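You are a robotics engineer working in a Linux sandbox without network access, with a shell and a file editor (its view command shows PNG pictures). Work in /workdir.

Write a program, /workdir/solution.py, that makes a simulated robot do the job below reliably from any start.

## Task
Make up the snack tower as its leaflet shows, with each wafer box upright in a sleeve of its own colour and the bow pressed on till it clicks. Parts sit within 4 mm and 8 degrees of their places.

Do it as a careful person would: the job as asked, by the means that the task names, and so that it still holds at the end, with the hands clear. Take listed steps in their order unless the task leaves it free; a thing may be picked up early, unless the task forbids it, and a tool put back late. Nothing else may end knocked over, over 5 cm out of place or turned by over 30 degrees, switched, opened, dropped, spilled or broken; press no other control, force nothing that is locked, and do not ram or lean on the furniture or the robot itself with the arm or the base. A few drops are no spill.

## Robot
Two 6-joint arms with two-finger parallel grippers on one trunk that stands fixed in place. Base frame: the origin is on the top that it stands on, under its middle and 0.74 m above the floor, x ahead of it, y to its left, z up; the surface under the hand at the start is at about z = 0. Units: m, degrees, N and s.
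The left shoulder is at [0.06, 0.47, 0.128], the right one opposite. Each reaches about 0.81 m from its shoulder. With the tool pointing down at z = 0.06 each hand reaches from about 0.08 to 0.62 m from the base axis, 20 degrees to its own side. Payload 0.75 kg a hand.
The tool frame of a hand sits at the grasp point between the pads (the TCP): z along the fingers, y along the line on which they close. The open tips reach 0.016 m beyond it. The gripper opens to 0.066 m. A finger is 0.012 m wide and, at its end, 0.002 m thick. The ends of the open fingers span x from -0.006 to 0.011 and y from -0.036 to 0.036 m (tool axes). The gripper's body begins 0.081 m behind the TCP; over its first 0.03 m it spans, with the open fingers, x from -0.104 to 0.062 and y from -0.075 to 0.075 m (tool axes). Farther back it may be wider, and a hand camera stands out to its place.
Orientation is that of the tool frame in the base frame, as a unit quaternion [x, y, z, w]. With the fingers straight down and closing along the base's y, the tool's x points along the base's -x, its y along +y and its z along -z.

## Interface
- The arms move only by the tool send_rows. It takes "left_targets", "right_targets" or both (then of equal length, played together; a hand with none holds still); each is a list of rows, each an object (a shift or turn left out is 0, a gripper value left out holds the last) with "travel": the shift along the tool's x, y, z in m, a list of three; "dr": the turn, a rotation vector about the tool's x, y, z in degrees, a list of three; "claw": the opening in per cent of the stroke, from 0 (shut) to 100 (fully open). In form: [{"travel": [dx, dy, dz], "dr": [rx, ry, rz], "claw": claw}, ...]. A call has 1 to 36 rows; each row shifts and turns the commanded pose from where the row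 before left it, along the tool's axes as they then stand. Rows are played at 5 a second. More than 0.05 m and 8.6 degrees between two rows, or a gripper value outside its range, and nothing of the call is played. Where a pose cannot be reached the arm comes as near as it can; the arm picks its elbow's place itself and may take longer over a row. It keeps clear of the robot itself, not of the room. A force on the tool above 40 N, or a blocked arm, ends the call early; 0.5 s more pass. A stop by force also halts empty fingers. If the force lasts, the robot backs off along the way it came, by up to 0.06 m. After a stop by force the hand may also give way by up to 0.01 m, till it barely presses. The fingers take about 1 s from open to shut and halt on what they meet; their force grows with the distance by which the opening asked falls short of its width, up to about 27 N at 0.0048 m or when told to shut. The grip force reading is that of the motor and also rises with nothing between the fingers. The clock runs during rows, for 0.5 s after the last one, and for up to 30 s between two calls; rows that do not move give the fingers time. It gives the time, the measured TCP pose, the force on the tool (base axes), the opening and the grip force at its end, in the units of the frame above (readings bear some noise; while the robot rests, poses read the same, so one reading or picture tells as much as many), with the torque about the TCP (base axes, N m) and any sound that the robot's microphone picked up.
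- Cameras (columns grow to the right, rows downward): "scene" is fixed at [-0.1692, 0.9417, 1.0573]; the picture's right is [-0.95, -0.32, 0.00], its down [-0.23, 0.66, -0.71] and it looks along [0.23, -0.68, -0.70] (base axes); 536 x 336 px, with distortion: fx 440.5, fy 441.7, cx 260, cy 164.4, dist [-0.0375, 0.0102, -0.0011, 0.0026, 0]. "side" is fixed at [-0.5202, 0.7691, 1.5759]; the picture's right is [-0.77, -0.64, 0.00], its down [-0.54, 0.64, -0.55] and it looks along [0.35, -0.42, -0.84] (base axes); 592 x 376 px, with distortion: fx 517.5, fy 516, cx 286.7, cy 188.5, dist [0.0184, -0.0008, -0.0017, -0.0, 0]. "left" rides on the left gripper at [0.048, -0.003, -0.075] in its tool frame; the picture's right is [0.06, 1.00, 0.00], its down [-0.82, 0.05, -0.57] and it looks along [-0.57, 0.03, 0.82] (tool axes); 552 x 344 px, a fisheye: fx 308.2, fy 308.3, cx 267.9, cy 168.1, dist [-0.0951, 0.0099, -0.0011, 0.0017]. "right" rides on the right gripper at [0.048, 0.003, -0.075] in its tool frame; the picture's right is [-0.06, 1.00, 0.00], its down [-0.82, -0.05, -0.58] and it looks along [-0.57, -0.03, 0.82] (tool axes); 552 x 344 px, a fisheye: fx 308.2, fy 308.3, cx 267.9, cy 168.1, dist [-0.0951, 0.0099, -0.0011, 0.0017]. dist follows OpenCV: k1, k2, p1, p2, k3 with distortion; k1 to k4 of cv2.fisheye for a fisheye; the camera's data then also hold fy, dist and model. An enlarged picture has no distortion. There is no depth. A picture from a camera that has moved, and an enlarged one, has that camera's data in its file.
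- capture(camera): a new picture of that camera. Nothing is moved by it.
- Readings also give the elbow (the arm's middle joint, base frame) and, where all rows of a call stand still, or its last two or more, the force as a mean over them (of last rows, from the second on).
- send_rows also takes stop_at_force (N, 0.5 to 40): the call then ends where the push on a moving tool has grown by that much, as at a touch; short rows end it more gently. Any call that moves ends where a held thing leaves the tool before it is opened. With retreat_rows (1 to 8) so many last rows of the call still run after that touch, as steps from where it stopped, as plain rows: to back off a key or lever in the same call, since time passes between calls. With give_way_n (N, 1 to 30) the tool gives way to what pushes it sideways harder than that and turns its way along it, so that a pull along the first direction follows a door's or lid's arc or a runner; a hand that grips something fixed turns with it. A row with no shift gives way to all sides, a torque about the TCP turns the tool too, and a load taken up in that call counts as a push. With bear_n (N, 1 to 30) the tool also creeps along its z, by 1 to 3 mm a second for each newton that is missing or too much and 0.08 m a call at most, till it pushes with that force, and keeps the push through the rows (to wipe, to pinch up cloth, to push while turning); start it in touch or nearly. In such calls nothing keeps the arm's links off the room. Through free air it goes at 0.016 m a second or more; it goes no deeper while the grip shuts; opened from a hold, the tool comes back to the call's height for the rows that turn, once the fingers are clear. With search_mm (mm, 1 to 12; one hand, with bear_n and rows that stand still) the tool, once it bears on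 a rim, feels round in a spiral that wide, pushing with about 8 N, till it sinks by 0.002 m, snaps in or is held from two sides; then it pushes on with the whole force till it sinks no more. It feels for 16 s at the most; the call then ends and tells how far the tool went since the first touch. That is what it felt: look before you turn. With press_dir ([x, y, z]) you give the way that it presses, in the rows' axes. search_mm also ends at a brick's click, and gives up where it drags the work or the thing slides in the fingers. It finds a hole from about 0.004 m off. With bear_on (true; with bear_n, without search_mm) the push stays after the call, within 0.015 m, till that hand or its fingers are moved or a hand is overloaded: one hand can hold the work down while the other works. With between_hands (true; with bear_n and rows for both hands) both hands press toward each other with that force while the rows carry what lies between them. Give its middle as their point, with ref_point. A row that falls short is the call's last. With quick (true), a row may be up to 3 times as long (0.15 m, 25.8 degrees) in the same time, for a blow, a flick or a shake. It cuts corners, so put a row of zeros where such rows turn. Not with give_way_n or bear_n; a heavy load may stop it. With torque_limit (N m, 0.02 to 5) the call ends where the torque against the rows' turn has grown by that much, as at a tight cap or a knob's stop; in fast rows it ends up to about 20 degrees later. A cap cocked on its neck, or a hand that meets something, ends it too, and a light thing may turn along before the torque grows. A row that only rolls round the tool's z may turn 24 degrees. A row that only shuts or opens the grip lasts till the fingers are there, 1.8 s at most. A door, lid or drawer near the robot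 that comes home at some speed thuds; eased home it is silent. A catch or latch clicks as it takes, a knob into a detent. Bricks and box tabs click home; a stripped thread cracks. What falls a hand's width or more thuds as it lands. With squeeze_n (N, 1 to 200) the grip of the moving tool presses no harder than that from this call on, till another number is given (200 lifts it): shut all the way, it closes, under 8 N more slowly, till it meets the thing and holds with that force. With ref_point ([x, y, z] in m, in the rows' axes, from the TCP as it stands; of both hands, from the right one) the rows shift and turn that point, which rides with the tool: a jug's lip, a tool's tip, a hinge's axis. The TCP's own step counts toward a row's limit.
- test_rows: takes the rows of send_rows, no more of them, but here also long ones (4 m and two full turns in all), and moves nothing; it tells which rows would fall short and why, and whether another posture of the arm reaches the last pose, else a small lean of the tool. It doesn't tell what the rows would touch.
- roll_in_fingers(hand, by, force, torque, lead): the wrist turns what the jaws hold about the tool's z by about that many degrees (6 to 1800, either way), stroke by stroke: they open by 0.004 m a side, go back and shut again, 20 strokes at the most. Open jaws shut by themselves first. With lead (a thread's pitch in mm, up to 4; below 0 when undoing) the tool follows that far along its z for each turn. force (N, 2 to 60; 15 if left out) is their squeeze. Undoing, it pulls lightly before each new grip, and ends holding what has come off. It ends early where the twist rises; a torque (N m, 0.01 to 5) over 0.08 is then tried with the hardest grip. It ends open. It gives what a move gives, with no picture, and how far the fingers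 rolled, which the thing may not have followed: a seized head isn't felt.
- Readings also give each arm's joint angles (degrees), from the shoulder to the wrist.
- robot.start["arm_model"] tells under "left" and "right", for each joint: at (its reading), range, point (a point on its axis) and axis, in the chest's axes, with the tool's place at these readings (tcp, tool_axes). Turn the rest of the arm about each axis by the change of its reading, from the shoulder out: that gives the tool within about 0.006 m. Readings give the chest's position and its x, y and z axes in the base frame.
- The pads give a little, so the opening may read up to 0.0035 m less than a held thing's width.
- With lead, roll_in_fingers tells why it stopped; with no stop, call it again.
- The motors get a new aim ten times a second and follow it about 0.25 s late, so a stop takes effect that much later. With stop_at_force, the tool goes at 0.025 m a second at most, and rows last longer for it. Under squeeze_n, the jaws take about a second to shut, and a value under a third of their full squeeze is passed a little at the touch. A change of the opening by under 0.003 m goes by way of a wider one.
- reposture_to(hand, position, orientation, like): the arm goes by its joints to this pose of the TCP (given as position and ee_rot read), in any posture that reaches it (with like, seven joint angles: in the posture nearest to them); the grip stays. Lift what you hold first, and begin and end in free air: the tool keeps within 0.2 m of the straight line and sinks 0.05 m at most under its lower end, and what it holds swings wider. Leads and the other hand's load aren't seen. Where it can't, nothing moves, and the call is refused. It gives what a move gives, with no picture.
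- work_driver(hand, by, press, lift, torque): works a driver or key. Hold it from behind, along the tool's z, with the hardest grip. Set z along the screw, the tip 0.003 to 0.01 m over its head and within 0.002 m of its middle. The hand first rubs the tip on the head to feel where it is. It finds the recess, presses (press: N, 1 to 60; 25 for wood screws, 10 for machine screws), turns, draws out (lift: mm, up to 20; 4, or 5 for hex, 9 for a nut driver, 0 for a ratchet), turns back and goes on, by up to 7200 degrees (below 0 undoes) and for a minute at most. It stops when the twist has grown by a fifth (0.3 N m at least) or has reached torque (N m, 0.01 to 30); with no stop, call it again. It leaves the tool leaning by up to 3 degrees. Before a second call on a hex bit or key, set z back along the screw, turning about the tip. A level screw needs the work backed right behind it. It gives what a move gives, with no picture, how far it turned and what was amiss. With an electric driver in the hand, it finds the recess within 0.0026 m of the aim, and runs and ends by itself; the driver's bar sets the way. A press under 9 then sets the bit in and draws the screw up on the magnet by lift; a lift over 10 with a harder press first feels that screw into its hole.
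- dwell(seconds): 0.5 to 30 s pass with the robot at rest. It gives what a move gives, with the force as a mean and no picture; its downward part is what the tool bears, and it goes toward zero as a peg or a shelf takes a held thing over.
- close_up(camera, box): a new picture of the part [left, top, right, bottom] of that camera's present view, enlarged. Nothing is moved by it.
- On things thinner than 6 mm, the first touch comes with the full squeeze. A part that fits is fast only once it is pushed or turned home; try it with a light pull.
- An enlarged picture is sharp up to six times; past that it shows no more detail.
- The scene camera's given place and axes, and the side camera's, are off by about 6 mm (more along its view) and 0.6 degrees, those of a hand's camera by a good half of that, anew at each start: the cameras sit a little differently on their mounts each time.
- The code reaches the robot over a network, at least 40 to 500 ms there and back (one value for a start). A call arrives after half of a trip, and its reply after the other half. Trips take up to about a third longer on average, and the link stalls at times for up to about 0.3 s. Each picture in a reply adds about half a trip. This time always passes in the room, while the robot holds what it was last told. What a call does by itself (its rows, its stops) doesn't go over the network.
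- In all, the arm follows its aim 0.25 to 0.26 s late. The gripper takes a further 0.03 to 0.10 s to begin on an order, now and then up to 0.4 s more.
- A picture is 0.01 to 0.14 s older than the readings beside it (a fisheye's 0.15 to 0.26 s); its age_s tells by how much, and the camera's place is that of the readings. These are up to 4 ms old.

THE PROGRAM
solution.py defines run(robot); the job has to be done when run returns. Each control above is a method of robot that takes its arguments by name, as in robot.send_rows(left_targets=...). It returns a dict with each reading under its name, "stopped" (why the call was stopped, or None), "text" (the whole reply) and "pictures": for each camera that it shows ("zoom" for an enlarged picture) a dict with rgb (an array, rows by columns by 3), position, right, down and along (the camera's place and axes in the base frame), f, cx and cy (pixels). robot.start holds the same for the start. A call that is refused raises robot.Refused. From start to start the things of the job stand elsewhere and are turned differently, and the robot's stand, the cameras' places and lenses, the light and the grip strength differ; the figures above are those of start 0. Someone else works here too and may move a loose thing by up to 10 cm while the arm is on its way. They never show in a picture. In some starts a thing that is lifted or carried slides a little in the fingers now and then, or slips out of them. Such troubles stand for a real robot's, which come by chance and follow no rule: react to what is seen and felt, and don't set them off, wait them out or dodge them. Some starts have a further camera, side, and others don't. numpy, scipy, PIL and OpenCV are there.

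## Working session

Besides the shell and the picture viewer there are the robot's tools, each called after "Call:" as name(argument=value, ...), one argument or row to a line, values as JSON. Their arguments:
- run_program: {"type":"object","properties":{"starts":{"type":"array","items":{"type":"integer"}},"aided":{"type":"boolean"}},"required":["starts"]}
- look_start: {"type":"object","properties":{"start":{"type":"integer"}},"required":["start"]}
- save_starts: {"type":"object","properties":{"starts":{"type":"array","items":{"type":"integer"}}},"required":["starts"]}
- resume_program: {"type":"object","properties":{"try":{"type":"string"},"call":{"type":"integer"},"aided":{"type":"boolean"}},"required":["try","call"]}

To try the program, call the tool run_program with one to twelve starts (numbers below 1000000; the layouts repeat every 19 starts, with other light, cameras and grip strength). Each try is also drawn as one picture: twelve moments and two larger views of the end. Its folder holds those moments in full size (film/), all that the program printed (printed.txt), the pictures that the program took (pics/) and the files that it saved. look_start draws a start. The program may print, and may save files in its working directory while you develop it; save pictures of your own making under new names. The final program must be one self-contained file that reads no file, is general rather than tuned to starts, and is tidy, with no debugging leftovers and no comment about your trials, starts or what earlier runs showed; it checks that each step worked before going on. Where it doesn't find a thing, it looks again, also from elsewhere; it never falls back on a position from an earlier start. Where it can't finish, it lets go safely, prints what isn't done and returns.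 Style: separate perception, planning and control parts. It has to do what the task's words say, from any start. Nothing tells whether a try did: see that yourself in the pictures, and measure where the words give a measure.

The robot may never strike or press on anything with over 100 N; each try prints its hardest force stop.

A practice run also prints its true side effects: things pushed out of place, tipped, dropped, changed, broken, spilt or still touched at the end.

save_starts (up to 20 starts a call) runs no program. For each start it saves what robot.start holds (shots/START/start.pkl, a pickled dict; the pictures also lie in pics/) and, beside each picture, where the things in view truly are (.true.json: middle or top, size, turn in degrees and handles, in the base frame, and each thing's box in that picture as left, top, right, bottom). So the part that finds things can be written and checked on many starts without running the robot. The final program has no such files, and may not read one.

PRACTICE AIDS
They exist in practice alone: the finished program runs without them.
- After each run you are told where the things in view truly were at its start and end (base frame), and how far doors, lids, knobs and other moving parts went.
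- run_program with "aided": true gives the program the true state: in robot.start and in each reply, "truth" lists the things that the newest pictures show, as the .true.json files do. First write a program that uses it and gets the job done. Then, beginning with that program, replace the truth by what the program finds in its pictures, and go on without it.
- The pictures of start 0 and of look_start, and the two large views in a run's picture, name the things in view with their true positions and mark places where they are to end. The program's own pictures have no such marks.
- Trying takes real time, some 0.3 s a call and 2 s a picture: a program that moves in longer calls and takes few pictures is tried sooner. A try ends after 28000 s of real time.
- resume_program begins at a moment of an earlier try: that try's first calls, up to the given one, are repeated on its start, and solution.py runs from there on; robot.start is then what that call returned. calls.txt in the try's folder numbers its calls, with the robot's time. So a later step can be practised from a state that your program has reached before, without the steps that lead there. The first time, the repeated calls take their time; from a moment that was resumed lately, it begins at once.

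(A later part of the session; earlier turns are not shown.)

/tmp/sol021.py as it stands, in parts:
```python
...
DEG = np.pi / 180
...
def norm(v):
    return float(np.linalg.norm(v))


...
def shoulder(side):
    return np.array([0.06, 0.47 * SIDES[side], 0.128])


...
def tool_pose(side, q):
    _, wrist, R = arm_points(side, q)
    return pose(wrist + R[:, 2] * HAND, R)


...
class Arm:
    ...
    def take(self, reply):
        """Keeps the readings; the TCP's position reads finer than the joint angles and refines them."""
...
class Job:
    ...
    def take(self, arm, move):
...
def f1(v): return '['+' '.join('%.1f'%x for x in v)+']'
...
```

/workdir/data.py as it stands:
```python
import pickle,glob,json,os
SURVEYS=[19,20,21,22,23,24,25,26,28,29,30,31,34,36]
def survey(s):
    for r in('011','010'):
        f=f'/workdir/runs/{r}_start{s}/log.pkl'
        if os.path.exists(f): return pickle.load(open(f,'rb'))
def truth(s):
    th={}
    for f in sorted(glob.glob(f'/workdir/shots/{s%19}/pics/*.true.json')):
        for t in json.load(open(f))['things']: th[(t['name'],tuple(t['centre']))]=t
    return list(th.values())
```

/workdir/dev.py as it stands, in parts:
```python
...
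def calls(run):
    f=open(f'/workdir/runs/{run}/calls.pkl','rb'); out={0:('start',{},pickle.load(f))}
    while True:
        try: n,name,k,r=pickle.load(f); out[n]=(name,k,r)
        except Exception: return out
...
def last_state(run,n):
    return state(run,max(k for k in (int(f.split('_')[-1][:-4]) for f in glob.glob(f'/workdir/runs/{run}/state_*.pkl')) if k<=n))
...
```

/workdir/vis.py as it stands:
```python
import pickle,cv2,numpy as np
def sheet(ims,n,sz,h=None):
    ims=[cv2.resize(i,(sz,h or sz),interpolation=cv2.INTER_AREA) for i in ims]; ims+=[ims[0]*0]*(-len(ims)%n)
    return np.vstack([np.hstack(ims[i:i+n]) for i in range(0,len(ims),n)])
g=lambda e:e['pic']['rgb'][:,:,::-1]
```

```bash
cd /workdir; cat src/g_planning.py
```

```text
# ======================================================================
# Planning: clearances, routes, viewpoints and grasps
# ======================================================================

PAD = np.array([0.004, 0.0, 0.006])
SIGHT_LINE = rot_y(-18 * DEG)
LONGEST_REACH = 0.59
TOUCHING = -0.005


class Room:
    """The solids that an arm has to keep clear of, besides the table."""

    def __init__(self, solids):
        self.solids = solids + ROBOT_STAND
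        self.low, self.high = np.array([(s.corners.min(0), s.corners.max(0)) for s in self.solids]).transpose(1, 0, 2)

    def gap(self, points, margins, enough=0.03):
        """The least room that the points have beyond their margins; more than `enough` is not told apart."""
        reach = (margins + enough)[:, None]
        least = min(enough, (points[:, 2] - margins).min())
        inside = np.all((points + reach > self.low[:, None]) & (points - reach < self.high[:, None]), axis=2)
        for index in np.flatnonzero(inside.any(1)):
            near = inside[index]
            least = min(least, (self.solids[index].distance(points[near]) - margins[near]).min())
        return least

    def clearance(self, side, q, opening, load=None):
        """The room round an arm at the joints q; load holds points of a held thing in the tool's axes."""
        elbow, wrist, R = arm_points(side, q)
        tool = pose(wrist + R[:, 2] * HAND, R)
        fingers, hand = apply(tool, finger_points(opening)), apply(tool, HAND_POINTS)
        groups = [(fingers, 0.001), (hand, 0.008), (np.linspace(wrist, (elbow + wrist) / 2, 5), 0.04)]
        if load is not None:
            groups.append((apply(tool, load), 0.001))
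        gap = self.gap(*joined([(points, np.full(len(points), margin)) for points, margin in groups]))
        return min(gap, foot_gap(side, fingers), foot_gap(side, hand) + 0.004)

    def admits(self, side, tool, opening):
        q = joints_for(side, tool)
        return q[2] > LOWEST[2] - 6 * DEG and self.clearance(side, q, opening) > TOUCHING

    def in_sight(self, eye, points):
        """Which of the points nothing hides from the eye."""
        return cast(self.solids, eye, unit(points - eye))[0] > np.linalg.norm(points - eye, axis=1) - 0.002


def resting_place(side):
    return pose([0.25, 0.45 * SIDES[side], 0.3], pointing_down())


def strain(q):
    """A cost for joint angles near their limits; infinite beyond them."""
    if not within_limits(q):
        return np.inf
    return float(np.sum(np.maximum(0, 1 - np.minimum(q - LOWEST, HIGHEST - q) / (25 * DEG)) ** 2))


def raised(side, T, height):
    """The pose lifted to at least this height, and drawn toward the shoulder as far as that needs."""
    T = shifted(T, UP * max(0, height - T[2, 3]))
    wrist = T[:3, 3] - T[:3, 2] * HAND - shoulder(side)
    reach = np.sqrt(max(0.01, LONGEST_REACH ** 2 - wrist[2] ** 2))
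    return shifted(T, np.r_[wrist[:2] * min(0, reach / norm(wrist[:2]) - 1), 0])


def straight(side, A, B, length=0.02):
    """Joint angles along the straight line from one pose to another."""
    step = step_between(A, B)
    count = int(np.ceil(max(norm(step[:3]) / length, norm(step[3:]) / (4 * DEG), 1)))
    return [joints_for(side, nudged(A, step * share)) for share in np.arange(1, count + 1) / count]


def joint_steps(side, a, b, length=0.04, turn=7 * DEG):
    """Even steps from joints a to joints b, each short enough for one row."""
    probes = [tool_pose(side, q) for q in np.linspace(a, b, 7)]
    steps = [step_between(A, B) for A, B in zip(probes, probes[1:])]
    count = max(np.abs(b - a).max() / (1.5 * turn), *(6 * max(norm(s[:3]) / length, norm(s[3:]) / turn) for s in steps))
    return list(np.linspace(a, b, int(count) + 2)[1:])


def route(side, q, goal, room, opening, load=None):
    """A short path to a tool pose that keeps its distance and crosses the table high up; None if there is none."""
    ends = np.array([q, joints_for(side, goal)])
    tools = [tool_pose(side, end) for end in ends]
    needs = [min(0.008, room.clearance(side, end, opening, load) - 0.002) for end in ends]
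    if needs[1] < TOUCHING - 0.002:
        return None

    def safe(joints):
        at = tool_pose(side, joints)[:2, 3]
        need = min(0.02, *(least + 0.2 * norm(at - T[:2, 3]) for least, T in zip(needs, tools)))
        return room.clearance(side, joints, opening, load) > need

    random = np.random.default_rng(0)
    stops = [joints_for(side, raised(side, T, T[2, 3] + rise)) for T in tools for rise in np.arange(0.03, 0.26, 0.04)]
    stops += [end + random.normal([0, -0.25, 0, 0, 0, 0], 0.2) * size for end in ends for size in np.linspace(0.3, 1.3, 30)]
    rest = joints_for(side, resting_place(side))
    stops += [end + (rest - end) * random.uniform(0, 1, 6) for end in ends for _ in range(15)] + [rest]
    nodes = np.array([*ends, *(stop for stop in stops if within_limits(stop) and safe(stop))])
    poses = np.array([tool_pose(side, node) for node in nodes])
    lowest = np.array([apply(T, finger_points(opening) if load is None else load)[:, 2].min() for T in poses])
    low = np.clip((0.13 - np.minimum.outer(lowest, lowest)) / 0.04, 0, 1)
    cost = (cdist(poses[:, :3, 3], poses[:, :3, 3]) + 0.1 * cdist(nodes, nodes) + 0.02
            + 5 * low * cdist(poses[:, :2, 3], poses[:, :2, 3]))
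    checked = {}
    for _ in range(400):
        after, chain = dijkstra(cost, indices=1, return_predecessors=True)[1], [0]
        while chain[-1] > -1 and chain[-1] != 1:
            chain.append(after[chain[-1]])
        if chain[-1] < 0:
            break
        legs = list(zip(chain, chain[1:]))
        for a, b in legs:
            if (a, b) not in checked:
                checked[a, b] = all(map(safe, random.permutation(joint_steps(side, nodes[a], nodes[b], 0.015))))
            if not checked[a, b]:
                cost[a, b] = cost[b, a] = np.inf
                break
        else:
            return [step for a, b in legs for step in joint_steps(side, nodes[a], nodes[b])]
    return None


def sighting_pose(mount, target, distance, elevation, azimuth, roll):
    """The tool pose at which the camera sees the target just above the fingertips, looking along azimuth."""
    R = pointing_down(azimuth, elevation - 90 * DEG) @ rot_z(roll)
    return pose(target - R[:, 2] * distance - R @ SIGHT_LINE.T @ mount[:3, 3], R @ SIGHT_LINE.T)


def viewpoints(camera, q, groups, room, distances, elevations, avoid):
    """Tool poses that aim the camera at the first group of points and show all groups, the best first.

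    They look from another side than the eyes in `avoid`.
    """
    side, target, points, options = camera.side, groups[0].mean(0), np.concatenate(groups), []
    cuts = np.cumsum([len(group) for group in groups])[:-1]
    for distance, elevation, azimuth in grid(distances, np.radians(elevations), np.arange(0, 360, 22.5) * DEG):
        toward = rot_z(azimuth) @ rot_y(elevation)[:, 0]
        poses = [sighting_pose(camera.mount, target, distance, elevation, azimuth, roll * DEG) for roll in range(0, 360, 45)]
        poses = [(T, joints) for T in poses for joints in [joints_for(side, T)] if within_limits(joints)]
        in_sight = room.in_sight(target - toward * distance, points) if poses else None
        nearness = max([unit(target - eye) @ toward for eye in avoid], default=0)
        for T, joints in poses:
            shown = np.prod([part.mean() + 0.01 for part in np.split(in_sight & camera.shows(T, points), cuts)])
            effort = strain(joints) + 0.4 * np.abs(joints - q).max() + 0.5 * abs(joints[3])
            options.append((effort - 3 * np.log(shown) + 6 * max(0, nearness - 0.5) + 10 * distance, T, joints))
    options.sort(key=lambda option: option[0])
    return (T for _, T, joints in options if room.clearance(side, joints, STROKE) > 0.022)


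def outlook(camera, q, points, need, room, random):
    """A tool pose from which the camera shows the points that need it most, and how well it shows each."""
    side, options = camera.side, []
    chance = need * (np.linalg.norm(points - shoulder(side), axis=1) < 0.65)
    for target in random.choice(points, 250, p=chance / chance.sum()):
        angles = random.uniform([50 * DEG, -np.pi, -np.pi], [85 * DEG, np.pi, np.pi])
        T = sighting_pose(camera.mount, target, random.uniform(0.27, 0.38), *angles)
        joints = joints_for(side, T)
        if within_limits(joints):
            distance = np.linalg.norm(points - apply(T, camera.mount[:3, 3]), axis=1)
            shown = camera.shows(T, points) * np.minimum(1, 0.36 / distance) ** 3
            options.append((need @ shown / (3 + strain(joints) + 0.3 * np.abs(joints - q).max()), T, joints, shown))
    for _, T, joints, shown in sorted(options, key=lambda option: -option[0]):
        if room.clearance(side, joints, STROKE) > 0.02:
            return T, shown
    return None, np.zeros(len(points))


@dataclass(eq=False)
class Grip:
    """A way to hold a part: the tool's pose in the part's axes, and the width between the pads (0 for a push)."""

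    tool: np.ndarray
    width: float
    cost: float
    play: float = 0.016

    @property
    def opening(self):
        return min(STROKE, self.width + self.play)

    @property
    def release(self):
        return self.width + 0.008


def grips(width, spin, heights, leans, cost=0.0, shyness=(0,)):
    """Grips across the part's axis; a shy one stays that far short, so that the fingertips clear the table."""
    found = []
    for height, lean, shy in grid(heights, np.radians(leans), shyness):
        R = pointing_down(spin * DEG, lean)
        awkward = min(lean ** 2, 0.7 + 10 * abs(height))
        found.append(Grip(pose(UP * height - R @ (PAD + UP * shy), R), width, cost + awkward + 100 * shy))
    return found


def cramped(choice, offsets):
    """The same grips with barely open fingers and off the part's middle, for parts that stand in a tight place."""
    return [Grip(grip.tool @ pose([offset, 0, 0]), grip.width, grip.cost + 2, 0.009) for grip in choice for offset in offsets]


def pushes(shape):
    """Places for the fingertips behind either end of a lying part, with the back of a finger toward it."""
    return [Grip(pose(UP * height - R @ [0.0045, 0, 0.013], R), 0.0, 0.0)
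            for height, spin, flip in grid([shape.bottom - 0.026, shape.top + 0.026], range(0, 180, 10), [90, -90])
            for R in [rot_z(spin * DEG) @ rot_x(flip * DEG)]]


@dataclass
class Grips:
    """The grips with which a part is fitted to the tower, stood up from lying, laid elsewhere, and pushed."""

    fitting: list
    standing: list = ()
    laying: list = ()
    pushing: list = ()


STEEP, SQUARE, SHY = (-65, -55, -45, 45, 55, 65), (-120, -90, -65, 65, 90, 120), (0, 0.003, 0.006)
ALONG = np.array([-1, -0.5, 0, 0.5, 1])
BOX_GRIPS = Grips(grips(0.016, 90, [0.0345], [-4, 4, 11]) + grips(0.044, 0, [0.0345], [-14, -7, 0, 8, 16], 0.3),
                  grips(0.016, 90, [0.03, 0.015], STEEP) + grips(0.044, 0, [0.03, 0.015], STEEP, 0, SHY)
                  + cramped(grips(0.016, 90, [0.041], [-25, -10, 10, 25]), (-0.015, 0.015))
                  + cramped(grips(0.044, 0, [0.041], [-25, -10, 10, 25]), (-0.003, 0.003)),
                  grips(0.016, 90, 0.032 * ALONG, SQUARE) + grips(0.044, 0, 0.032 * ALONG, SQUARE, 0, SHY),
                  pushes(GREEN_BOX))
GRIPS = {
    GREEN_BOX: BOX_GRIPS,
    ORANGE_BOX: BOX_GRIPS,
    TUBE: Grips(grips(0.022, 0, [0.027], [-9, 0], 0, (0, 0.004)) + grips(0.022, 0, [0.027], [-17, 7], 0.25, (0, 0.004)),
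                grips(0.022, 0, [0.022, 0.01], STEEP, 0, SHY) + cramped(grips(0.022, 0, [0.031], [-30, -15, 15, 30]), [0]),
                grips(0.022, 0, 0.024 * ALONG, SQUARE, 0, SHY), pushes(TUBE)),
    TIER: Grips(grips(0.0278, 0, [0.048], [-27, -18, -9, 0, 9, 18, 27])),
    BOW: Grips(grips(0.04, 0, [0.03], [-24, -16, -8, 0, 8, 16, 24]),
               grips(0.04, 0, [0.03], STEEP), grips(0.04, 0, [0.03], SQUARE)),
}


@dataclass
class Move:
    """One arm takes a thing, which it regards as standing at `start`, and puts it at `goal`."""

    side: str
    thing: Thing
    grip: Grip
    start: np.ndarray
    goal: np.ndarray
    cost: float


def turns(shape, T):
    """The poses in which the shape looks the same as at T, with its upper end kept."""
    if not shape.period and abs(T[2, 2]) < 0.9:
        T = T @ pose(R=rot_z(heading(T[2, :2])))
    return [T @ pose(R=rot_z(angle)) for angle in np.arange(0, 2 * np.pi - 1e-6, shape.period or 15 * DEG)]


def best_hold(side, grip, poses, room, opening, rises, least):
    """Of these poses of a part, the one at which the arm has it easiest in this grip; with the cost.

    The arm must also reach the pose raised by each of `rises`, and have `least` room at the first.
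    """
    options = []
    for T in poses:
        tool = T @ grip.tool
        if abs(tool[2, 1]) < 0.4 and tool[2, 2] < -0.3:
            joints = [joints_for(side, shifted(tool, UP * rise)) for rise in rises]
            cost = max(map(strain, joints)) + 1.5 * (1 + tool[2, 2]) + 8 * tool[2, 1] ** 2 + 0.2 * abs(joints[0][3])
            options.append((cost, T, joints[0]))
    best = np.inf, None
    for cost, T, joints in sorted(options, key=lambda option: option[0]):
        if cost >= best[0]:
            break
        gap = room.clearance(side, joints, opening)
        if gap > least and cost + 2 * np.exp(-gap / 0.005) < best[0]:
            best = cost + 2 * np.exp(-gap / 0.005), T
    return best


def pick_options(thing, choice, room, least):
    """All moves that get hold of the thing with one of the chosen grips; their goals are still open."""
    holds = [(side, grip, *best_hold(side, grip, turns(thing.shape, thing.pose), room, grip.opening, (0, 0.04), least))
             for side in SIDES for grip in choice]
    return sorted((Move(side, thing, grip, T, None, cost + grip.cost) for side, grip, cost, T in holds if T is not None),
                  key=lambda move: move.cost)


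def completed(picks, goals, room, rises, least):
    """The cheapest way to end one of the picks at one of the goal poses, or None."""
    best, known = None, {}
    for pick in picks:
        if best and pick.cost >= best.cost:
            break
        key = pick.side, pick.grip
        if key not in known:
            poses = [T for goal in goals for T in turns(pick.thing.shape, goal)]
            known[key] = best_hold(pick.side, pick.grip, poses, room, pick.grip.release, rises, least)
        cost, T = known[key]
        if T is not None and (best is None or pick.cost + cost < best.cost):
            best = replace(pick, goal=T, cost=pick.cost + cost)
    return best


def passable(move, others):
    """Whether the arm finds a way to carry the thing past the others and the other arm at rest."""
    idle = next(side for side in SIDES if side != move.side)
    room = Room(solids_of(others) + arm_solids(idle, joints_for(idle, resting_place(idle)), STROKE))
    start, goal = (shifted(T @ move.grip.tool, UP * 0.03) for T in (move.start, move.goal))
    load = apply(inverse(move.grip.tool), np.concatenate([move.thing.shape.corners, move.thing.shape.points]))
    return route(move.side, joints_for(move.side, start), goal, room, move.grip.width, load) is not None


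def plan_fitting(loose, seats, rises, things, least):
    """The best move that takes one of the loose things straight to one of the seats, or None."""
    room = Room(solids_of(things))
    picks = [move for thing in loose for move in pick_options(thing, GRIPS[thing.shape].fitting, room, least)]
    return completed(sorted(picks, key=lambda move: move.cost), seats, room, rises, least)


def good_spots(thing, room, ground, radius, sides, reach):
    """Some roomy spots near the thing that lie within `reach` of one of the shoulders; the best first."""
    spots = ground[ground[:, 3] > radius, :3]
    free = distance_from(room.solids, spots + UP * 0.06)
    far = np.min([np.linalg.norm(spots - shoulder(side), axis=1) for side in sides], axis=0)
    cost = np.linalg.norm(spots - thing.middle, axis=1) + 5 * np.maximum(0, far - reach) + 6 * np.maximum(0, 0.1 - free)
    chosen = []
    for index in np.argsort(cost):
        apart = all(norm(spots[index] - other) > 0.05 for other in chosen)
        if len(chosen) < 8 and apart and free[index] > max(0.05, radius + 0.01):
            chosen.append(spots[index])
    return chosen


def plan_standing(thing, seats, rises, things, ground, least):
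    """A move that stands the thing on a spot from which it can then be fitted, or failing that on any spot."""
    others = [other for other in things if other is not thing]
    room, shape, fallback = Room(solids_of(others)), thing.shape, None
    picks = pick_options(thing, [*GRIPS[shape].fitting, *GRIPS[shape].standing], Room(solids_of(things)), least)
    onward = [side for side in SIDES
              if completed([Move(side, thing, grip, None, None, 0) for grip in GRIPS[shape].fitting], seats, room, rises, least)]
    if not picks or not onward:
        return None
    for spot in (good_spots(thing, room, ground, 0.03, onward, 0.5)
                 + good_spots(thing, room, ground, 0.03, [picks[0].side], 0.42)):
        goals = [shape.resting(rot_z(yaw), spot[:2], spot[2]) for yaw in np.arange(0, shape.period or 0.1, 22.5 * DEG)]
        move = completed(picks, goals, room, (0, 0.03), 0.008)
        if move and passable(move, others):
            stood = Thing(shape, move.goal)
            if plan_fitting([stood], seats, rises, others + [stood], least):
                return move
            fallback = fallback or move
    return fallback if thing.lying else None


def plan_laying(thing, things, ground, least):
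    """A move that lays a lying thing where there is room to stand it up, its upper end away from the shoulder."""
    others = [other for other in things if other is not thing]
    room, shape = Room(solids_of(others)), thing.shape
    picks = pick_options(thing, GRIPS[shape].laying, Room(solids_of(things)), least)
    for spot in good_spots(thing, room, ground, 0.052, [picks[0].side], 0.42) if picks else []:
        away = heading(spot - shoulder(picks[0].side))
        goals = [shape.resting(rot_z(away - heading(R[:, 2]) + turn) @ R, spot[:2], spot[2])
                 for R in shape.rests[1:] for turn in np.radians([-90, -60, -30, 0, 30, 60, 90])]
        move = completed(picks, goals, room, (0.001, 0.03), 0)
        if move:
            laid = Thing(shape, move.goal)
            onward = pick_options(laid, GRIPS[shape].standing, Room(solids_of(others + [laid])), least)
            if onward and onward[0].cost < 3.5 and passable(move, others):
                return move
    return None


def plan_pushing(thing, things, ground, least):
    """A push that slides a lying thing along its length to where the fingers can get round it, or None."""
    others = [other for other in things if other is not thing]
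    room, shape, choice = Room(solids_of(others)), thing.shape, GRIPS[thing.shape]
    for push in pick_options(thing, choice.pushing, Room(solids_of(things)), least)[:12]:
        along = -np.sign(push.grip.tool[2, 3]) * unit(push.start[:3, 2] * [1, 1, 0])
        for length in (0.04, 0.06, 0.08, 0.1):
            pushed = Thing(shape, shifted(push.start, along * length))
            points = apply(pushed.pose, np.concatenate([shape.corners, shape.points])) + UP * 0.004
            if (room.gap(points, np.zeros(len(points))) < 0 or cdist([pushed.middle], ground[:, :3]).min() > 0.075
                    or best_hold(push.side, push.grip, [pushed.pose], room, push.grip.opening, (0, 0.03), least)[1] is None):
                break
            if len(pick_options(pushed, choice.standing + choice.laying, Room(solids_of(others + [pushed])), 0)) > 7:
                return replace(push, goal=pushed.pose)
    return None


def places_to_set_down(side, thing, grip, origin, things, ground):
    """Poses on the ground for a thing that is in the fingers: where it stood, and then nearby."""
    room, shape = Room(solids_of(things)), thing.shape
    choices = [turns(shape, origin)]
    for R in shape.rests:
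        radius = np.linalg.norm((shape.corners @ R.T)[:, :2], axis=1).max() + 0.003
        choices += [[T for yaw in np.arange(0, 360, 22.5) * DEG
                     for T in turns(shape, shape.resting(rot_z(yaw) @ R, spot[:2], spot[2]))]
                    for spot in good_spots(thing, room, ground, radius, [side], 0.42)]
    places = (best_hold(side, grip, poses, room, grip.release, (0.001, 0.03), -0.002)[1] for poses in choices)
    return (place for place in places if place is not None)
```

```bash
cd /workdir; cat exp/main.py; cat dev.py; cat ins_stats.py; cat t_side2.py
```

```text
import sys, pickle, time, traceback, io, os, builtins
MM=np.r_[[1e3]*3,[1/DEG]*3]
SHAPES={s.name:s for s in(BASE,PEG,TIER,BOW,TUBE,GREEN_BOX,ORANGE_BOX,BOARD,LEAFLET)}
class Recorder:
    def __init__(self, robot):
        self.robot=robot; self.start=robot.start; self.Refused=robot.Refused; self.calls=[]; self.f=open('log.txt','w',buffering=1); self.truth=robot.start.get('truth'); self.n0=0; self.store=open('calls.pkl','wb'); pickle.dump(self.start,self.store); self.t=0
    def note(self,*a): builtins.print('#%d t%.0f c%.0f'%(self.n0,self.t,time.process_time()),*a,file=self.f)
    def __getattr__(self,name):
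        def call(**k):
            try: r=getattr(self.robot,name)(**k)
            except self.robot.Refused as e: self.note('REFUSED',name,e); raise
            self.n0+=1; pickle.dump((self.n0,name,k,r),self.store); self.store.flush(); self.t=r.get('time_s',self.t); self.last=r
            if r.get('truth'): self.truth=r['truth']
            if r.get('stopped'): self.note('STOP',name,r['stopped'])
            for line in r.get('text','').split('\n'):
                if line.startswith('heard'): self.note('SOUND',line[:200])
            return r
        return call
def dump_state(job,name):
    class P(pickle.Pickler):
        def persistent_id(s,o):
            if isinstance(o,Shape) and SHAPES.get(o.name) is o: return ('shape',o.name)
            if isinstance(o,Recorder): return ('robot',)
            if isinstance(o,View): return ('view',{k:(v if k not in('lab','shares','evidence','glare') else None) for k,v in vars(o).items() if k!='picture'},{k:v for k,v in o.picture.items() if k!='rgb'})
            if isinstance(o,type) and globals().get(o.__name__) is o and o.__name__ in('Job','World','Thing','Seat','Arm','HandEye','Load'): return ('class',o.__name__)
    P(open(name,'wb')).dump(job)
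def load_state(name,R):
    class U(pickle.Unpickler):
        def persistent_load(s,p):
            if p[0]=='view': v=View.__new__(View); vars(v).update(p[1]); v.picture=p[2]; return v
            return SHAPES[p[1]] if p[0]=='shape' else R if p[0]=='robot' else globals()[p[1]]
    job=U(open(name,'rb')).load()
    for a in job.arms.values(): vars(a).setdefault('sounds',set())
    return job
def f1(v): return '['+' '.join('%.1f'%x for x in v)+']'
def instrument(R):
    G=globals(); G['print']=lambda *a:R.note('PRINT',*a,'' if sys.exc_info()[0] in(None,Trouble,Hindrance) else traceback.format_exc())
    def wrap(owner,name,after,before=None):
        f=owner[name] if owner is G else getattr(owner,name)
        def g(*a,**k):
            if before: before(*a,**k)
            r=f(*a,**k)
            msg=after(r,*a,**k) if after else None
            if msg: R.note(name,msg)
            return r
        owner.__setitem__(name,g) if owner is G else setattr(owner,name,g)
    def nearest(p):
        if not R.truth: return ''
        t=min(R.truth,key=lambda t:norm(t['centre']-p)); return 'TRUE %s %s y%s t%s'%(t['name'],f1(np.array(t['centre'])*1e3),t.get('yaw'),t.get('tilt'))
    desc=lambda t:'%s%s%s'%(t.shape.name[:2],f1(t.middle*1e3),'L' if t.lying else '')
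    wrap(World,'take_stock',lambda r,w,v:'base %s %.1f; '%(f1(w.base.pose[:3,3]*1e3),heading(w.base.pose[:,0])/DEG)+' '.join(map(desc,w.loose))+' missing %s filled %s'%([w.missing(s) for s in GRIPS],''.join('01'[int(s.filled)] for s in w.seats)))
    om=G['open_match']; oms=[]
    def om2(*a): oms.append(om(*a)); return oms[-1]
    G['open_match']=om2
    wrap(World,'review_tower',lambda r,w,v:'%s %s'%(q(),' '.join('%.2f'%x for x in oms)),lambda *a:oms.clear())
    wrap(G,'calibrate',lambda r,h,s:[f1(x.offsets/DEG) for x in h.values()])
    wrap(G,'find_held',lambda r,s,slip,v,*a,**k:'q%.2f n%d %s from %s'%(r.quality,r.samples,f1(step_between(np.eye(4),r.pose)*MM),f1(step_between(np.eye(4),slip)*MM)))
    wrap(G,'print_balance',lambda r,*a:'%.2f'%r)
    fe=G['fit_edges']; last=[None]
    def fe2(*a,**k): last[0]=fe(*a,**k); return last[0]
    G['fit_edges']=fe2; q=lambda:'q%.2f n%d'%(last[0].quality,last[0].samples)
    rf=G['refit']; fits=[]
    def rf2(*a,**k): fits.append(rf(*a,**k)); return fits[-1]
    G['refit']=rf2
    def conf(r,t,v,*a,**k):
        f=max(fits,key=lambda f:f.quality)
        return None if len(v)>4 and (r is not None or t.middle[2]>.06) else '%s %s q%.2f n%d %s'%(desc(t),r is not None,f.quality,f.samples,f1(step_between(t.pose,f.pose)*MM))
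    wrap(G,'confirm',conf,lambda *a,**k:fits.clear())
    wrap(World,'sight_host',lambda r,w,h,*a:'%s %s'%(q(),f1(step_between(levelled(h.pose),last[0].pose)*MM)+' FAILED'*(r is None)))
    wrap(Arm,'settle',lambda r,a,goal,tip=(0,0,0),*x,**k:norm((apply(a.tool,tip)-apply(goal,tip))[:2])>.0021 and f1((apply(a.tool,tip)-apply(goal,tip))*1e3))
    st=[None]
    wrap(Arm,'lower',lambda r,a,goal,*x,**k:'left %.1f drift %s F%s'%(r*1e3,f1(step_between(st[0],a.tool)[:2]*1e3),f1(R.last[a.side+'_ft_force'])),lambda a,*x,**k:st.__setitem__(0,a.tool))
    wrap(Arm,'set_fingers',lambda r,a,o,**k:o==0 and '%.1f -> %.1f F%.1f'%(o*1e3,a.opening*1e3,R.last[a.side+'_grasp_force']))
    wrap(Job,'check_seated',lambda r,j,a,s,g:'%s miss %s %s'%(q(),f1(step_between(s.pose,last[0].pose)[:3]*1e3),nearest(Thing(s.shape,s.pose).middle)))
    wrap(Job,'next_move',lambda r,j,s:'==== %s %s w%.0f lean%.0f cost%.1f -> %s %s'%(r[0].side,desc(r[0].thing),r[0].grip.width*1e3,np.arctan2(r[0].grip.tool[2,0],-r[0].grip.tool[2,2])/DEG,r[0].cost,f1(r[0].goal[:3,3]*1e3),'seat' if r[1] else 'ground'),lambda j,s:dump_state(j,'state_%d.pkl'%R.n0))
def run(robot):
    R=Recorder(robot); instrument(R)
    try:
        if RESUME:
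            job=load_state('/workdir/runs/%s/state_%d.pkl'%RESUME,R); R.n0=RESUME[1]
        else:
            job=Job(R)
        if STEPS: job.world.steps=[job.world.steps[i] for i in STEPS]
        job.look_due=not RESUME; job.checked=False
        for T in (job.world.base.pose,job.world.tier.pose): u,_,vt=np.linalg.svd(T[:3,:3]); T[:3,:3]=u@vt
        job.work(); job.leave(); R.note('END',''.join('01'[int(s.filled)] for s in job.world.seats))
    except Exception: R.note(traceback.format_exc())
import glob,pickle,time,sys
for f in sorted(glob.glob('/workdir/src/[a-y]_*.py')): exec(compile(open(f).read(),f,'exec'))
from data import *
from vis import sheet
np.set_printoptions(linewidth=200,suppress=True,precision=2)
def rpose(r,h): return pose(r[h+'_position'],Rotation.from_quat(r[h+'_ee_rot']).as_matrix())
def draw(view,srcs,sc=1.5,im=None,col=(255,255,0)):
    if im is None: im=cv2.resize(np.ascontiguousarray(view.picture['rgb'][:,:,::-1]),None,fx=sc,fy=sc,interpolation=cv2.INTER_CUBIC)
    for e,T in srcs:
        P,D,_=e(view,T)
        if not len(P): continue
        k=view.seen[view.index(view.project(P))]; P=P[k];D=D[k]
        for a,b in zip(view.project(P-D*9e-4),view.project(P+D*9e-4)): cv2.line(im,tuple((((a+.5)*sc-.5)*16).astype(int)),tuple((((b+.5)*sc-.5)*16).astype(int)),col,1,cv2.LINE_AA,4)
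    return im
MM=np.r_[[1e3]*3,[1/DEG]*3]
import devlib
NOM={h:pose([.048,-.003*SIDES[h],-.074],rot_exp(np.radians(r))) for h,r in (('left',[-28.09,-26.41,83.65]),('right',[-26.85,-28.51,90.21]))}
def survey_shots(s):
    log,mv=survey(s); out={}
    for h in SIDES:
        qs=[m[3] for m in mv if m[0]==h][-8:-1]
        out[h]=[(e['pic'],joints_for(h,devlib.fk(h,q))) for e,q in zip([e for e in log if e['cam']==h],qs)]
    return out
def refine_dims(build,g,items,names,rounds=5,span=3,fixed=()):
    """items: [view,pose]; build(g)->Shape"""
    g=np.array(g,float)
    for it in range(rounds):
        S=build(g); n=len(g); A=np.diag([1e12 if k in fixed else 1/.003**2 for k in names]); b=np.zeros(n); Q=[]
        Sd=[build(g+1e-7*v) for v in np.eye(n)]
        for item in items:
            v=item[0]; f=fit_edges(shape_edges(S),item[1],[v],doubt(.01,3),(span*2,span)); item[1]=T=f.pose; Q.append(f.quality)
            allp=lambda S:joined([s.edges(v.eye) for s in S.at(T)])[0]
            P0=allp(S); P,D,C=shape_edges(S)(v,T); idx=np.array([np.abs(P0-p).sum(1).argmin() for p in P]); sh=v.seen[v.index(v.project(P))]
            off,st,jac,_=trace_edges(v,P,D,C,T[:3,3],span); vt=st*np.exp(-.5*(off/(span/2))**2); k=vt.argmax(1); r=off[np.arange(len(k)),k]; w=vt.max(1)
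            cols=[]
            for s in Sd:
                P1=allp(s); cols.append((((P1-P0)/1e-7)[idx][sh]*jac[:,:3]).sum(1) if len(P1)==len(P0) else 0*r)
            J=np.c_[np.array(cols).T,jac]; H=J.T@(J*w[:,None]); gg=J.T@(w*r); H[n:,n:]+=np.diag(1/doubt(.01,3)**2); K=H[:n,n:]@np.linalg.inv(H[n:,n:]); A+=H[:n,:n]-K@H[n:,:n]; b+=gg[:n]-K@gg[n:]
        g=g+np.linalg.solve(A,b); print(' '.join('%s %.2f'%(k,x*1e3) for k,x in zip(names,g)),'q %.3f'%np.mean(Q))
    return g
def survey_views(s):
    cal=pickle.load(open('/workdir/cal.pkl','rb')); hands={h:HandEye(h,NOM[h]) for h in SIDES}
    for h in SIDES: vars(hands[h]).update(cal[s][0][h])
    return [hands[h].view(Shot(p,q,.066)) for h,v in survey_shots(s).items() for p,q in v],cal[s][1]
def mosaic(views,T,xs,ys):
    P=apply(T,grid(xs,ys,[0])); ims=[]
    for v in views:
        u=v.project(P).astype(np.float32); im=cv2.remap(v.picture['rgb'].astype(np.float32),u[:,0].reshape(len(xs),-1),u[:,1].reshape(len(xs),-1),cv2.INTER_LINEAR)
        im[~v.seen[v.index(u)].reshape(len(xs),-1)]=np.nan; ims.append(im)
    return np.nan_to_num(np.nanmedian(ims,0)).astype(np.uint8)[:,:,::-1].copy()
def calls(run):
    f=open(f'/workdir/runs/{run}/calls.pkl','rb'); out={0:('start',{},pickle.load(f))}
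    while True:
        try: n,name,k,r=pickle.load(f); out[n]=(name,k,r)
        except Exception: return out
exec(open('/workdir/exp/main.py').read().split('def instrument')[0])
def state(run,n): return load_state(f'/workdir/runs/{run}/state_{n}.pkl',None)
def view_at(C,n,job):
    name,k,r=C[n]; arm=job.arms[k['camera']]; m=n
    while arm.side+'_position' not in C[m][2]: m-=1
    arm.take(C[m][2]); return arm.eye.view(Shot(r['pictures'][arm.side],arm.read,arm.opening))
def views_in(C,a,b,job): return [view_at(C,n,job) for n in range(a,b+1) if n in C and C[n][0]=='capture']
def show(ims,n=2,w=552,h=344): cv2.imwrite('/workdir/v/m.png',sheet(ims,n,w,h))
def last_state(run,n):
    return state(run,max(k for k in (int(f.split('_')[-1][:-4]) for f in glob.glob(f'/workdir/runs/{run}/state_*.pkl')) if k<=n))
def pics(run,ns,n=3,w=552,h=344):
    C=calls(run); show([C[k][2]['pictures'][C[k][1]['camera']]['rgb'][:,:,::-1] for k in ns],n,w,h)
import glob,sys,re
from collections import defaultdict
S=defaultdict(list)
for pat in sys.argv[1:]:
  for path in sorted(glob.glob(f'/workdir/runs/{pat}*/log.txt')):
    L=open(path).read().split('\n')
    for i,l in enumerate(L):
        if 'next_move' in l and l.endswith('seat'):
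            rest=[]
            for m in L[i+1:]:
                if 'next_move' in m or 'take_stock' in m or not m: break
                rest.append(m)
            name=l.split('====')[1].split()[1][:2]; name='box' if name in('gr','or') else name
            k=[j for j,m in enumerate(rest) if 'set_fingers' in m]
            if not k: continue
            lows=[m for m in rest[k[0]:] if ' lower ' in m]
            ok=any('check_seated' in m or 'snap' in m for m in rest)
            S[name].append((len(lows),ok,path.split('/')[-2][4:].replace('start',''),l.split()[0]))
for k,v in S.items():
    print(k,len(v),'first try',sum(n==1 and ok for n,ok,*_ in v),'others',[(n,'ok' if ok else 'X',r,c) for n,ok,r,c in v if not(n==1 and ok)])
exec(open('/workdir/t_side.py').read())
E=pickle.load(open('/workdir/bow_side.pkl','rb'))
def mk(d): v=View.__new__(View); vars(v).update(d); return v
ims=[]
for e in E:
    vs=[mk(d) for d in e['views']]; P=inverse(e['planned']); shape=BOW.moved(P); inward=inverse(e['tool'])
    tower=[s.moved(inward) for n,T in e['tower'] for s in SHAPES[n].at(T)]
    RIBBON_GRAIN=.0013
    f0=find_held(shape,e['slip'],vs,tower,doubt(.003,2))
    RIBBON_GRAIN=0
    stem=Shape('stem',[cylinder(RED,.0215,0,.025)]).moved(P)
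    def edges(view,T):
        return shape_edges(stem,[cylinder(RED,.042,.021,.04).moved(T@P)]+tower)(view,T)
    f1_=fit_edges(edges,f0.pose,vs,doubt(.004,3),(12,8,4,2),e['slip'])
    foot=lambda T:apply(e['tool']@T@P,[0,0,0]); axis=lambda T:(e['tool']@T@P)[:2,2]/DEG
    pin=apply(e['host'],UP*KNOB_TOP)
    s=''
    if e['at'] is not None:
        s='at snap: old %s new %s'%tuple(f1((foot(f.pose)-pin+apply(e['at']@e['slip']@P,[0,0,0])-foot(e['slip']))*1e3) for f in(f0,f1_))
    print(e['run'],'q%.2f q%.2f n%d'%(f0.quality,f1_.quality,f1_.samples),'foot diff',f1((foot(f1_.pose)-foot(f0.pose))*1e3),'tilt',f1(axis(f0.pose)),f1(axis(f1_.pose)),s)
    for v in vs:
        im=draw(v,[(edges,f1_.pose)],4); ims.append(crop(v,im,apply(f1_.pose@P,UP*.01),4,35))
show(ims,6,250,250)
```

```bash
cd /workdir; cat exp/sysid2.py; cat t_aim.py; ls runs | tail -12; grep -E "settle|lower" runs/021_start59/log.txt | head -60
```

```text
import pickle
def run(robot):
    sounds=set(); arms={s:Arm(robot,s,sounds) for s in SIDES}; log=[]
    for a in arms.values():
        a.follow(joint_steps(a.side,a.read,joints_for(a.side,raised(a.side,a.tool,.3))))
        a.follow(joint_steps(a.side,a.read,joints_for(a.side,resting_place(a.side))))
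    a=arms['left']; a.synchronise(a.read)
    T=pose([.25,-.02,.2],pointing_down(-70*DEG,-10*DEG)); q0=joints_for('left',T)
    a.follow(joint_steps('left',a.read,joints_for('left',raised('left',T,.28)))); a.follow(straight('left',a.tool,T)); a.synchronise(q0+a.lead(q0,np.zeros(6)))
    cur=[tool_pose('left',a.aim)]; T0=cur[0]
    def go(tag,T):
        r=robot.send_rows(left_targets=rows_along([cur[0],T])+[STILL]); cur[0]=T; a.take(r); log.append((tag,T,a.read.copy(),r['left_ft_force'],r['left_torque'],r['left_elbow']))
    rad=unit((T[:3,3]-shoulder('left'))*[1,1,0]); side=np.cross(UP,rad)
    for k in range(5): go('still',T0)
    for s in [1]*12+[-1]*18+[1]*6: go('radial',shifted(cur[0],rad*s*.0006))
    for s in [1]*14+[-1]*22+[1]*8: go('pitch',nudged(cur[0],np.r_[0,0,0,side*s*.1*DEG]))
    for s in [-1]*12+[1]*20+[-1]*8: go('vertical',shifted(cur[0],UP*s*.002))
    pickle.dump(log,open('log.pkl','wb'))
    a.aim=joints_for('left',cur[0]); a.follow(joint_steps('left',a.read,joints_for('left',raised('left',T,.28))))
exec(open('/workdir/dev.py').read())
def trace(run,side):
    """(n, aim joints, read joints, rows) for every send_rows of that side"""
    C=calls(run); job=last_state(run,10**6); arm=job.arms[side]; arm.take(C[0][2]); T=tool_pose(side,arm.read); out=[]
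    for n in sorted(C):
        name,k,r=C[n]
        if name=='reposture_to' and k['hand']==side:
            T=pose(k['position'],Rotation.from_quat(k['orientation']).as_matrix()); arm.take(r)
        elif name=='send_rows' and side+'_targets' in k:
            for row in k[side+'_targets']: T=T@pose(row['travel'],rot_exp(np.radians(row.get('dr',[0,0,0]))))
            arm.take(r); out.append((n,joints_for(side,T),arm.read.copy(),len(k[side+'_targets']),r['time_s']))
            if r['stopped']: T=tool_pose(side,arm.read)
    return out
if __name__=='__main__':
    run,side,a,b=sys.argv[1],sys.argv[2],int(sys.argv[3]),int(sys.argv[4])
    tr=[t for t in trace(run,side) if a<=t[0]<=b]; q0=tr[0][2]
    print(f1(q0/DEG))
    for n,aim,read,rows,t in tr: print(n,rows,'aim',np.round((aim-q0)/DEG,2),'read',np.round((read-q0)/DEG,2),f1((tool_pose(side,read)-tool_pose(side,q0))[:3,3]*1e3))
020_start49
020_start52
020_start54
020_start55
021_start51
021_start58
021_start59
021_start60
021_start68
021_start71
022_start4
023_start4
#78 t198 c59 lower left -1.8 drift [0.5 -0.1] F[1.9 0.2 2.6]
#100 t226 c61 lower left -0.1 drift [-0.2 -1.2] F[0.8 -1.2 5.6]
#111 t244 c63 lower left -0.3 drift [-0.5 -0.6] F[1.4 -1.1 3.8]
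#133 t272 c66 lower left -0.5 drift [1.0 -0.7] F[5.3 -6.7 5.5]
#144 t288 c68 lower left -0.3 drift [-1.4 0.3] F[1.5 -1.7 3.6]
#156 t304 c70 lower left 28.9 drift [-0.0 -0.9] F[2.7 -5.4 2.5]
#175 t324 c71 lower left -0.4 drift [0.1 -1.2] F[4.1 -6.6 6.3]
#187 t339 c73 lower left 0.8 drift [1.2 0.3] F[0.8 1.0 4.2]
#211 t374 c76 lower left 0.1 drift [0.2 -1.4] F[10.8 -11.2 6.3]
#223 t394 c79 lower left -1.7 drift [-0.9 -1.4] F[1.1 -1.7 3.3]
#235 t417 c81 lower left 2.4 drift [0.3 -1.0] F[4.0 -9.2 8.7]
#245 t438 c83 lower left -1.0 drift [-0.7 0.2] F[0.0 0.8 3.4]
#247 t440 c83 settle [-1.2 1.7 1.2]
#266 t463 c85 lower left -0.6 drift [-0.1 0.3] F[1.4 2.0 3.7]
#284 t503 c93 lower left 1.8 drift [-0.5 -0.8] F[-1.0 6.7 13.5]
#299 t529 c94 lower left 1.0 drift [-1.0 0.5] F[2.2 -0.5 7.2]
#310 t552 c96 lower left -0.2 drift [-0.0 -0.3] F[-0.2 2.6 3.0]
#323 t570 c98 lower left 24.2 drift [2.8 1.0] F[6.9 8.3 13.1]
#334 t582 c98 lower left 19.9 drift [2.5 0.9] F[3.6 4.3 8.3]
#345 t593 c99 lower left 18.2 drift [2.6 2.0] F[7.1 8.4 12.7]
#363 t627 c107 lower left 0.8 drift [-0.2 2.0] F[1.1 0.2 10.9]
#414 t753 c137 lower left -1.2 drift [0.5 2.3] F[0.6 3.0 3.3]
#437 t782 c139 lower left 2.9 drift [0.5 0.9] F[3.2 3.6 2.9]
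#449 t798 c142 lower left -0.8 drift [-0.4 -1.8] F[1.9 2.2 2.9]
#451 t800 c142 settle [-2.2 -3.4 -2.6]
#471 t844 c151 lower left -2.4 drift [-0.2 0.1] F[4.3 6.4 2.9]
#486 t875 c154 lower left 3.9 drift [0.2 -0.2] F[1.3 -1.0 3.8]
#504 t914 c163 lower left 0.6 drift [0.6 -1.3] F[6.8 -11.8 3.2]
#515 t940 c168 lower left 0.7 drift [0.2 0.2] F[1.2 0.4 2.8]
#538 t968 c171 lower left -1.7 drift [-0.7 0.4] F[5.5 7.6 4.2]
#550 t986 c175 lower left 0.4 drift [0.1 -0.2] F[1.3 0.3 3.3]
#570 t1011 c178 lower left 1.0 drift [-0.1 1.2] F[5.6 7.6 2.0]
#581 t1027 c181 lower left -0.7 drift [0.6 -0.3] F[0.8 0.4 3.6]
#603 t1066 c191 lower left 2.1 drift [-0.8 1.7] F[6.1 13.0 14.1]
#616 t1096 c198 lower left -0.5 drift [1.1 -0.8] F[1.3 0.2 4.5]
#626 t1110 c200 lower left -0.9 drift [1.6 -0.2] F[1.5 3.1 9.3]
#636 t1132 c203 lower left 3.6 drift [-0.9 -0.2] F[0.8 -1.5 2.6]
#659 t1159 c205 lower left 1.3 drift [-0.7 0.0] F[7.1 -6.3 11.6]
```

```bash
cd /workdir; export OMP_NUM_THREADS=1 OPENBLAS_NUM_THREADS=1; cat > t_poses.py <<'EOF'
exec(open('/workdir/dev.py').read())
out=[]
for run in ['021_start51','021_start58','021_start59','021_start60','021_start71','020_start52','020_start54']:
    C=calls(run); L=open(f'/workdir/runs/{run}/log.txt').read().split('\n'); job=last_state(run,10**6)
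    kind=side=None
    for l in L:
        if 'next_move' in l: w=l.split('====')[1].split(); side,kind=w[0],w[1][:2]
        if 'check_seated' in l or ('SOUND' in l and 'snap' in l):
            n=int(l.split()[0][1:])
            if 'check_seated' in l:
                while not(C[n][0]=='send_rows' and 'claw' in C[n][1].get(side+'_targets',[{}])[0]): n-=1
            a=job.arms[side]; a.take(C[n][2]); out.append((kind,side,a.read.copy()))
pickle.dump(out,open('seat_poses.pkl','wb'))
for k,s,q in out: print(k,s,f1(q/DEG),f1(tool_pose(s,q)[:3,3]*1e3),'%.0f'%(1e3*norm((tool_pose(s,q)[:3,3]-shoulder(s))[:2])))
EOF
python3 t_poses.py | awk 'NR%2==0'
```

```text
gr left [-73.5 36.1 60.5 2.5 84.2 77.8] [216.2 -26.6 100.7] 521
or left [-69.7 21.5 84.6 -1.4 72.1 52.4] [215.7 36.8 102.1] 460
or left [-72.2 41.9 51.3 11.5 82.1 107.6] [268.7 -52.4 98.8] 563
bo left [-61.5 22.3 64.5 -9.0 82.6 -134.9] [274.0 10.6 205.3] 507
tu right [75.1 25.3 62.5 -10.6 87.3 58.9] [224.0 2.6 189.4] 500
tu right [66.8 33.2 49.5 8.2 82.6 -39.2] [255.5 58.2 193.2] 563
gr right [57.6 33.9 64.0 -0.1 80.7 59.4] [338.4 -31.7 102.2] 519
or left [-71.5 34.9 61.1 -3.8 82.6 16.6] [213.8 -31.2 108.7] 524
or right [56.6 23.4 81.5 1.6 77.0 28.1] [306.9 -85.0 102.1] 457
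bo left [-63.9 20.4 66.6 -7.0 69.9 9.5] [276.5 -23.9 221.0] 539
tu right [68.0 9.5 84.9 -4.1 75.8 24.9] [238.4 -65.4 194.4] 442
tu right [63.9 29.2 55.2 -3.7 85.3 21.1] [306.2 3.0 193.1] 533
or left [-51.4 35.8 59.9 -2.2 81.9 -25.6] [385.1 50.0 106.4] 531
gr left [-48.9 49.4 34.7 -11.1 88.9 -142.8] [418.6 0.8 113.5] 591
or right [50.1 42.7 48.5 0.1 94.4 11.5] [398.2 -64.5 102.0] 528
bo left [-57.5 27.7 54.9 -2.0 76.5 -1.3] [355.8 -6.8 217.9] 561
tu right [45.8 33.0 49.5 16.0 90.2 -67.1] [393.5 -47.4 195.3] 538
tu left [-47.1 31.3 53.1 -17.9 84.8 53.8] [384.0 31.0 195.2] 546
or left [-62.9 26.0 77.3 3.2 68.2 147.0] [300.1 23.4 104.5] 507
gr left [-57.6 40.1 52.7 -10.1 77.8 -145.4] [337.8 -30.9 109.8] 573
or right [54.2 23.1 81.4 7.6 78.7 28.3] [303.8 -87.4 107.6] 454
bo right [64.8 18.6 66.0 -0.6 88.6 -127.6] [264.2 -40.9 222.7] 475
tu left [-70.3 20.6 68.8 2.2 79.0 -24.1] [236.6 0.3 194.7] 502
tu right [60.8 28.8 53.9 4.3 89.1 19.5] [302.5 -6.2 203.2] 523
or left [-78.3 28.4 74.5 2.6 82.8 14.0] [163.4 13.3 97.7] 468
gr left [-64.9 36.6 59.4 3.9 88.3 28.2] [288.8 13.8 102.4] 510
gr left [-77.0 34.2 65.4 3.8 77.6 135.0] [190.8 -37.7 92.9] 524
bo left [-69.9 23.7 60.1 -0.1 92.7 8.0] [227.0 13.7 211.7] 486
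tu right [75.6 15.1 77.1 -3.3 78.0 29.3] [187.6 -17.5 193.6] 470
tu right [71.5 28.7 56.8 -5.2 77.3 26.5] [253.2 50.3 196.0] 555
gr left [-71.8 16.3 93.5 1.1 70.9 -9.6] [195.1 70.5 97.6] 422
or left [-78.4 28.3 74.8 2.1 82.7 13.7] [161.3 14.2 96.6] 467
or left [-67.7 41.1 51.6 -2.5 86.5 -94.6] [259.1 -37.4 100.5] 545
bo left [-68.0 22.7 61.4 -4.6 92.2 -126.0] [225.7 16.8 213.5] 483
tu right [75.9 17.6 72.3 -3.3 84.0 -134.6] [185.1 -17.7 197.5] 469
gr left [-63.2 25.0 78.8 -1.9 76.5 -98.0] [267.0 46.5 102.9] 471
or right [64.7 33.8 64.2 0.4 87.2 1.2] [270.3 -21.2 102.6] 496
gr right [64.5 22.7 83.0 9.6 80.5 58.7] [219.7 -59.6 104.6] 440
up right [72.2 27.8 60.4 0.7 92.1 -111.4] [208.2 -0.9 174.7] 492
tu right [67.1 26.0 59.7 -0.8 96.3 109.3] [248.7 -31.1 193.8] 478
tu right [72.8 31.6 50.7 9.7 95.4 116.3] [179.2 30.3 194.7] 514
```

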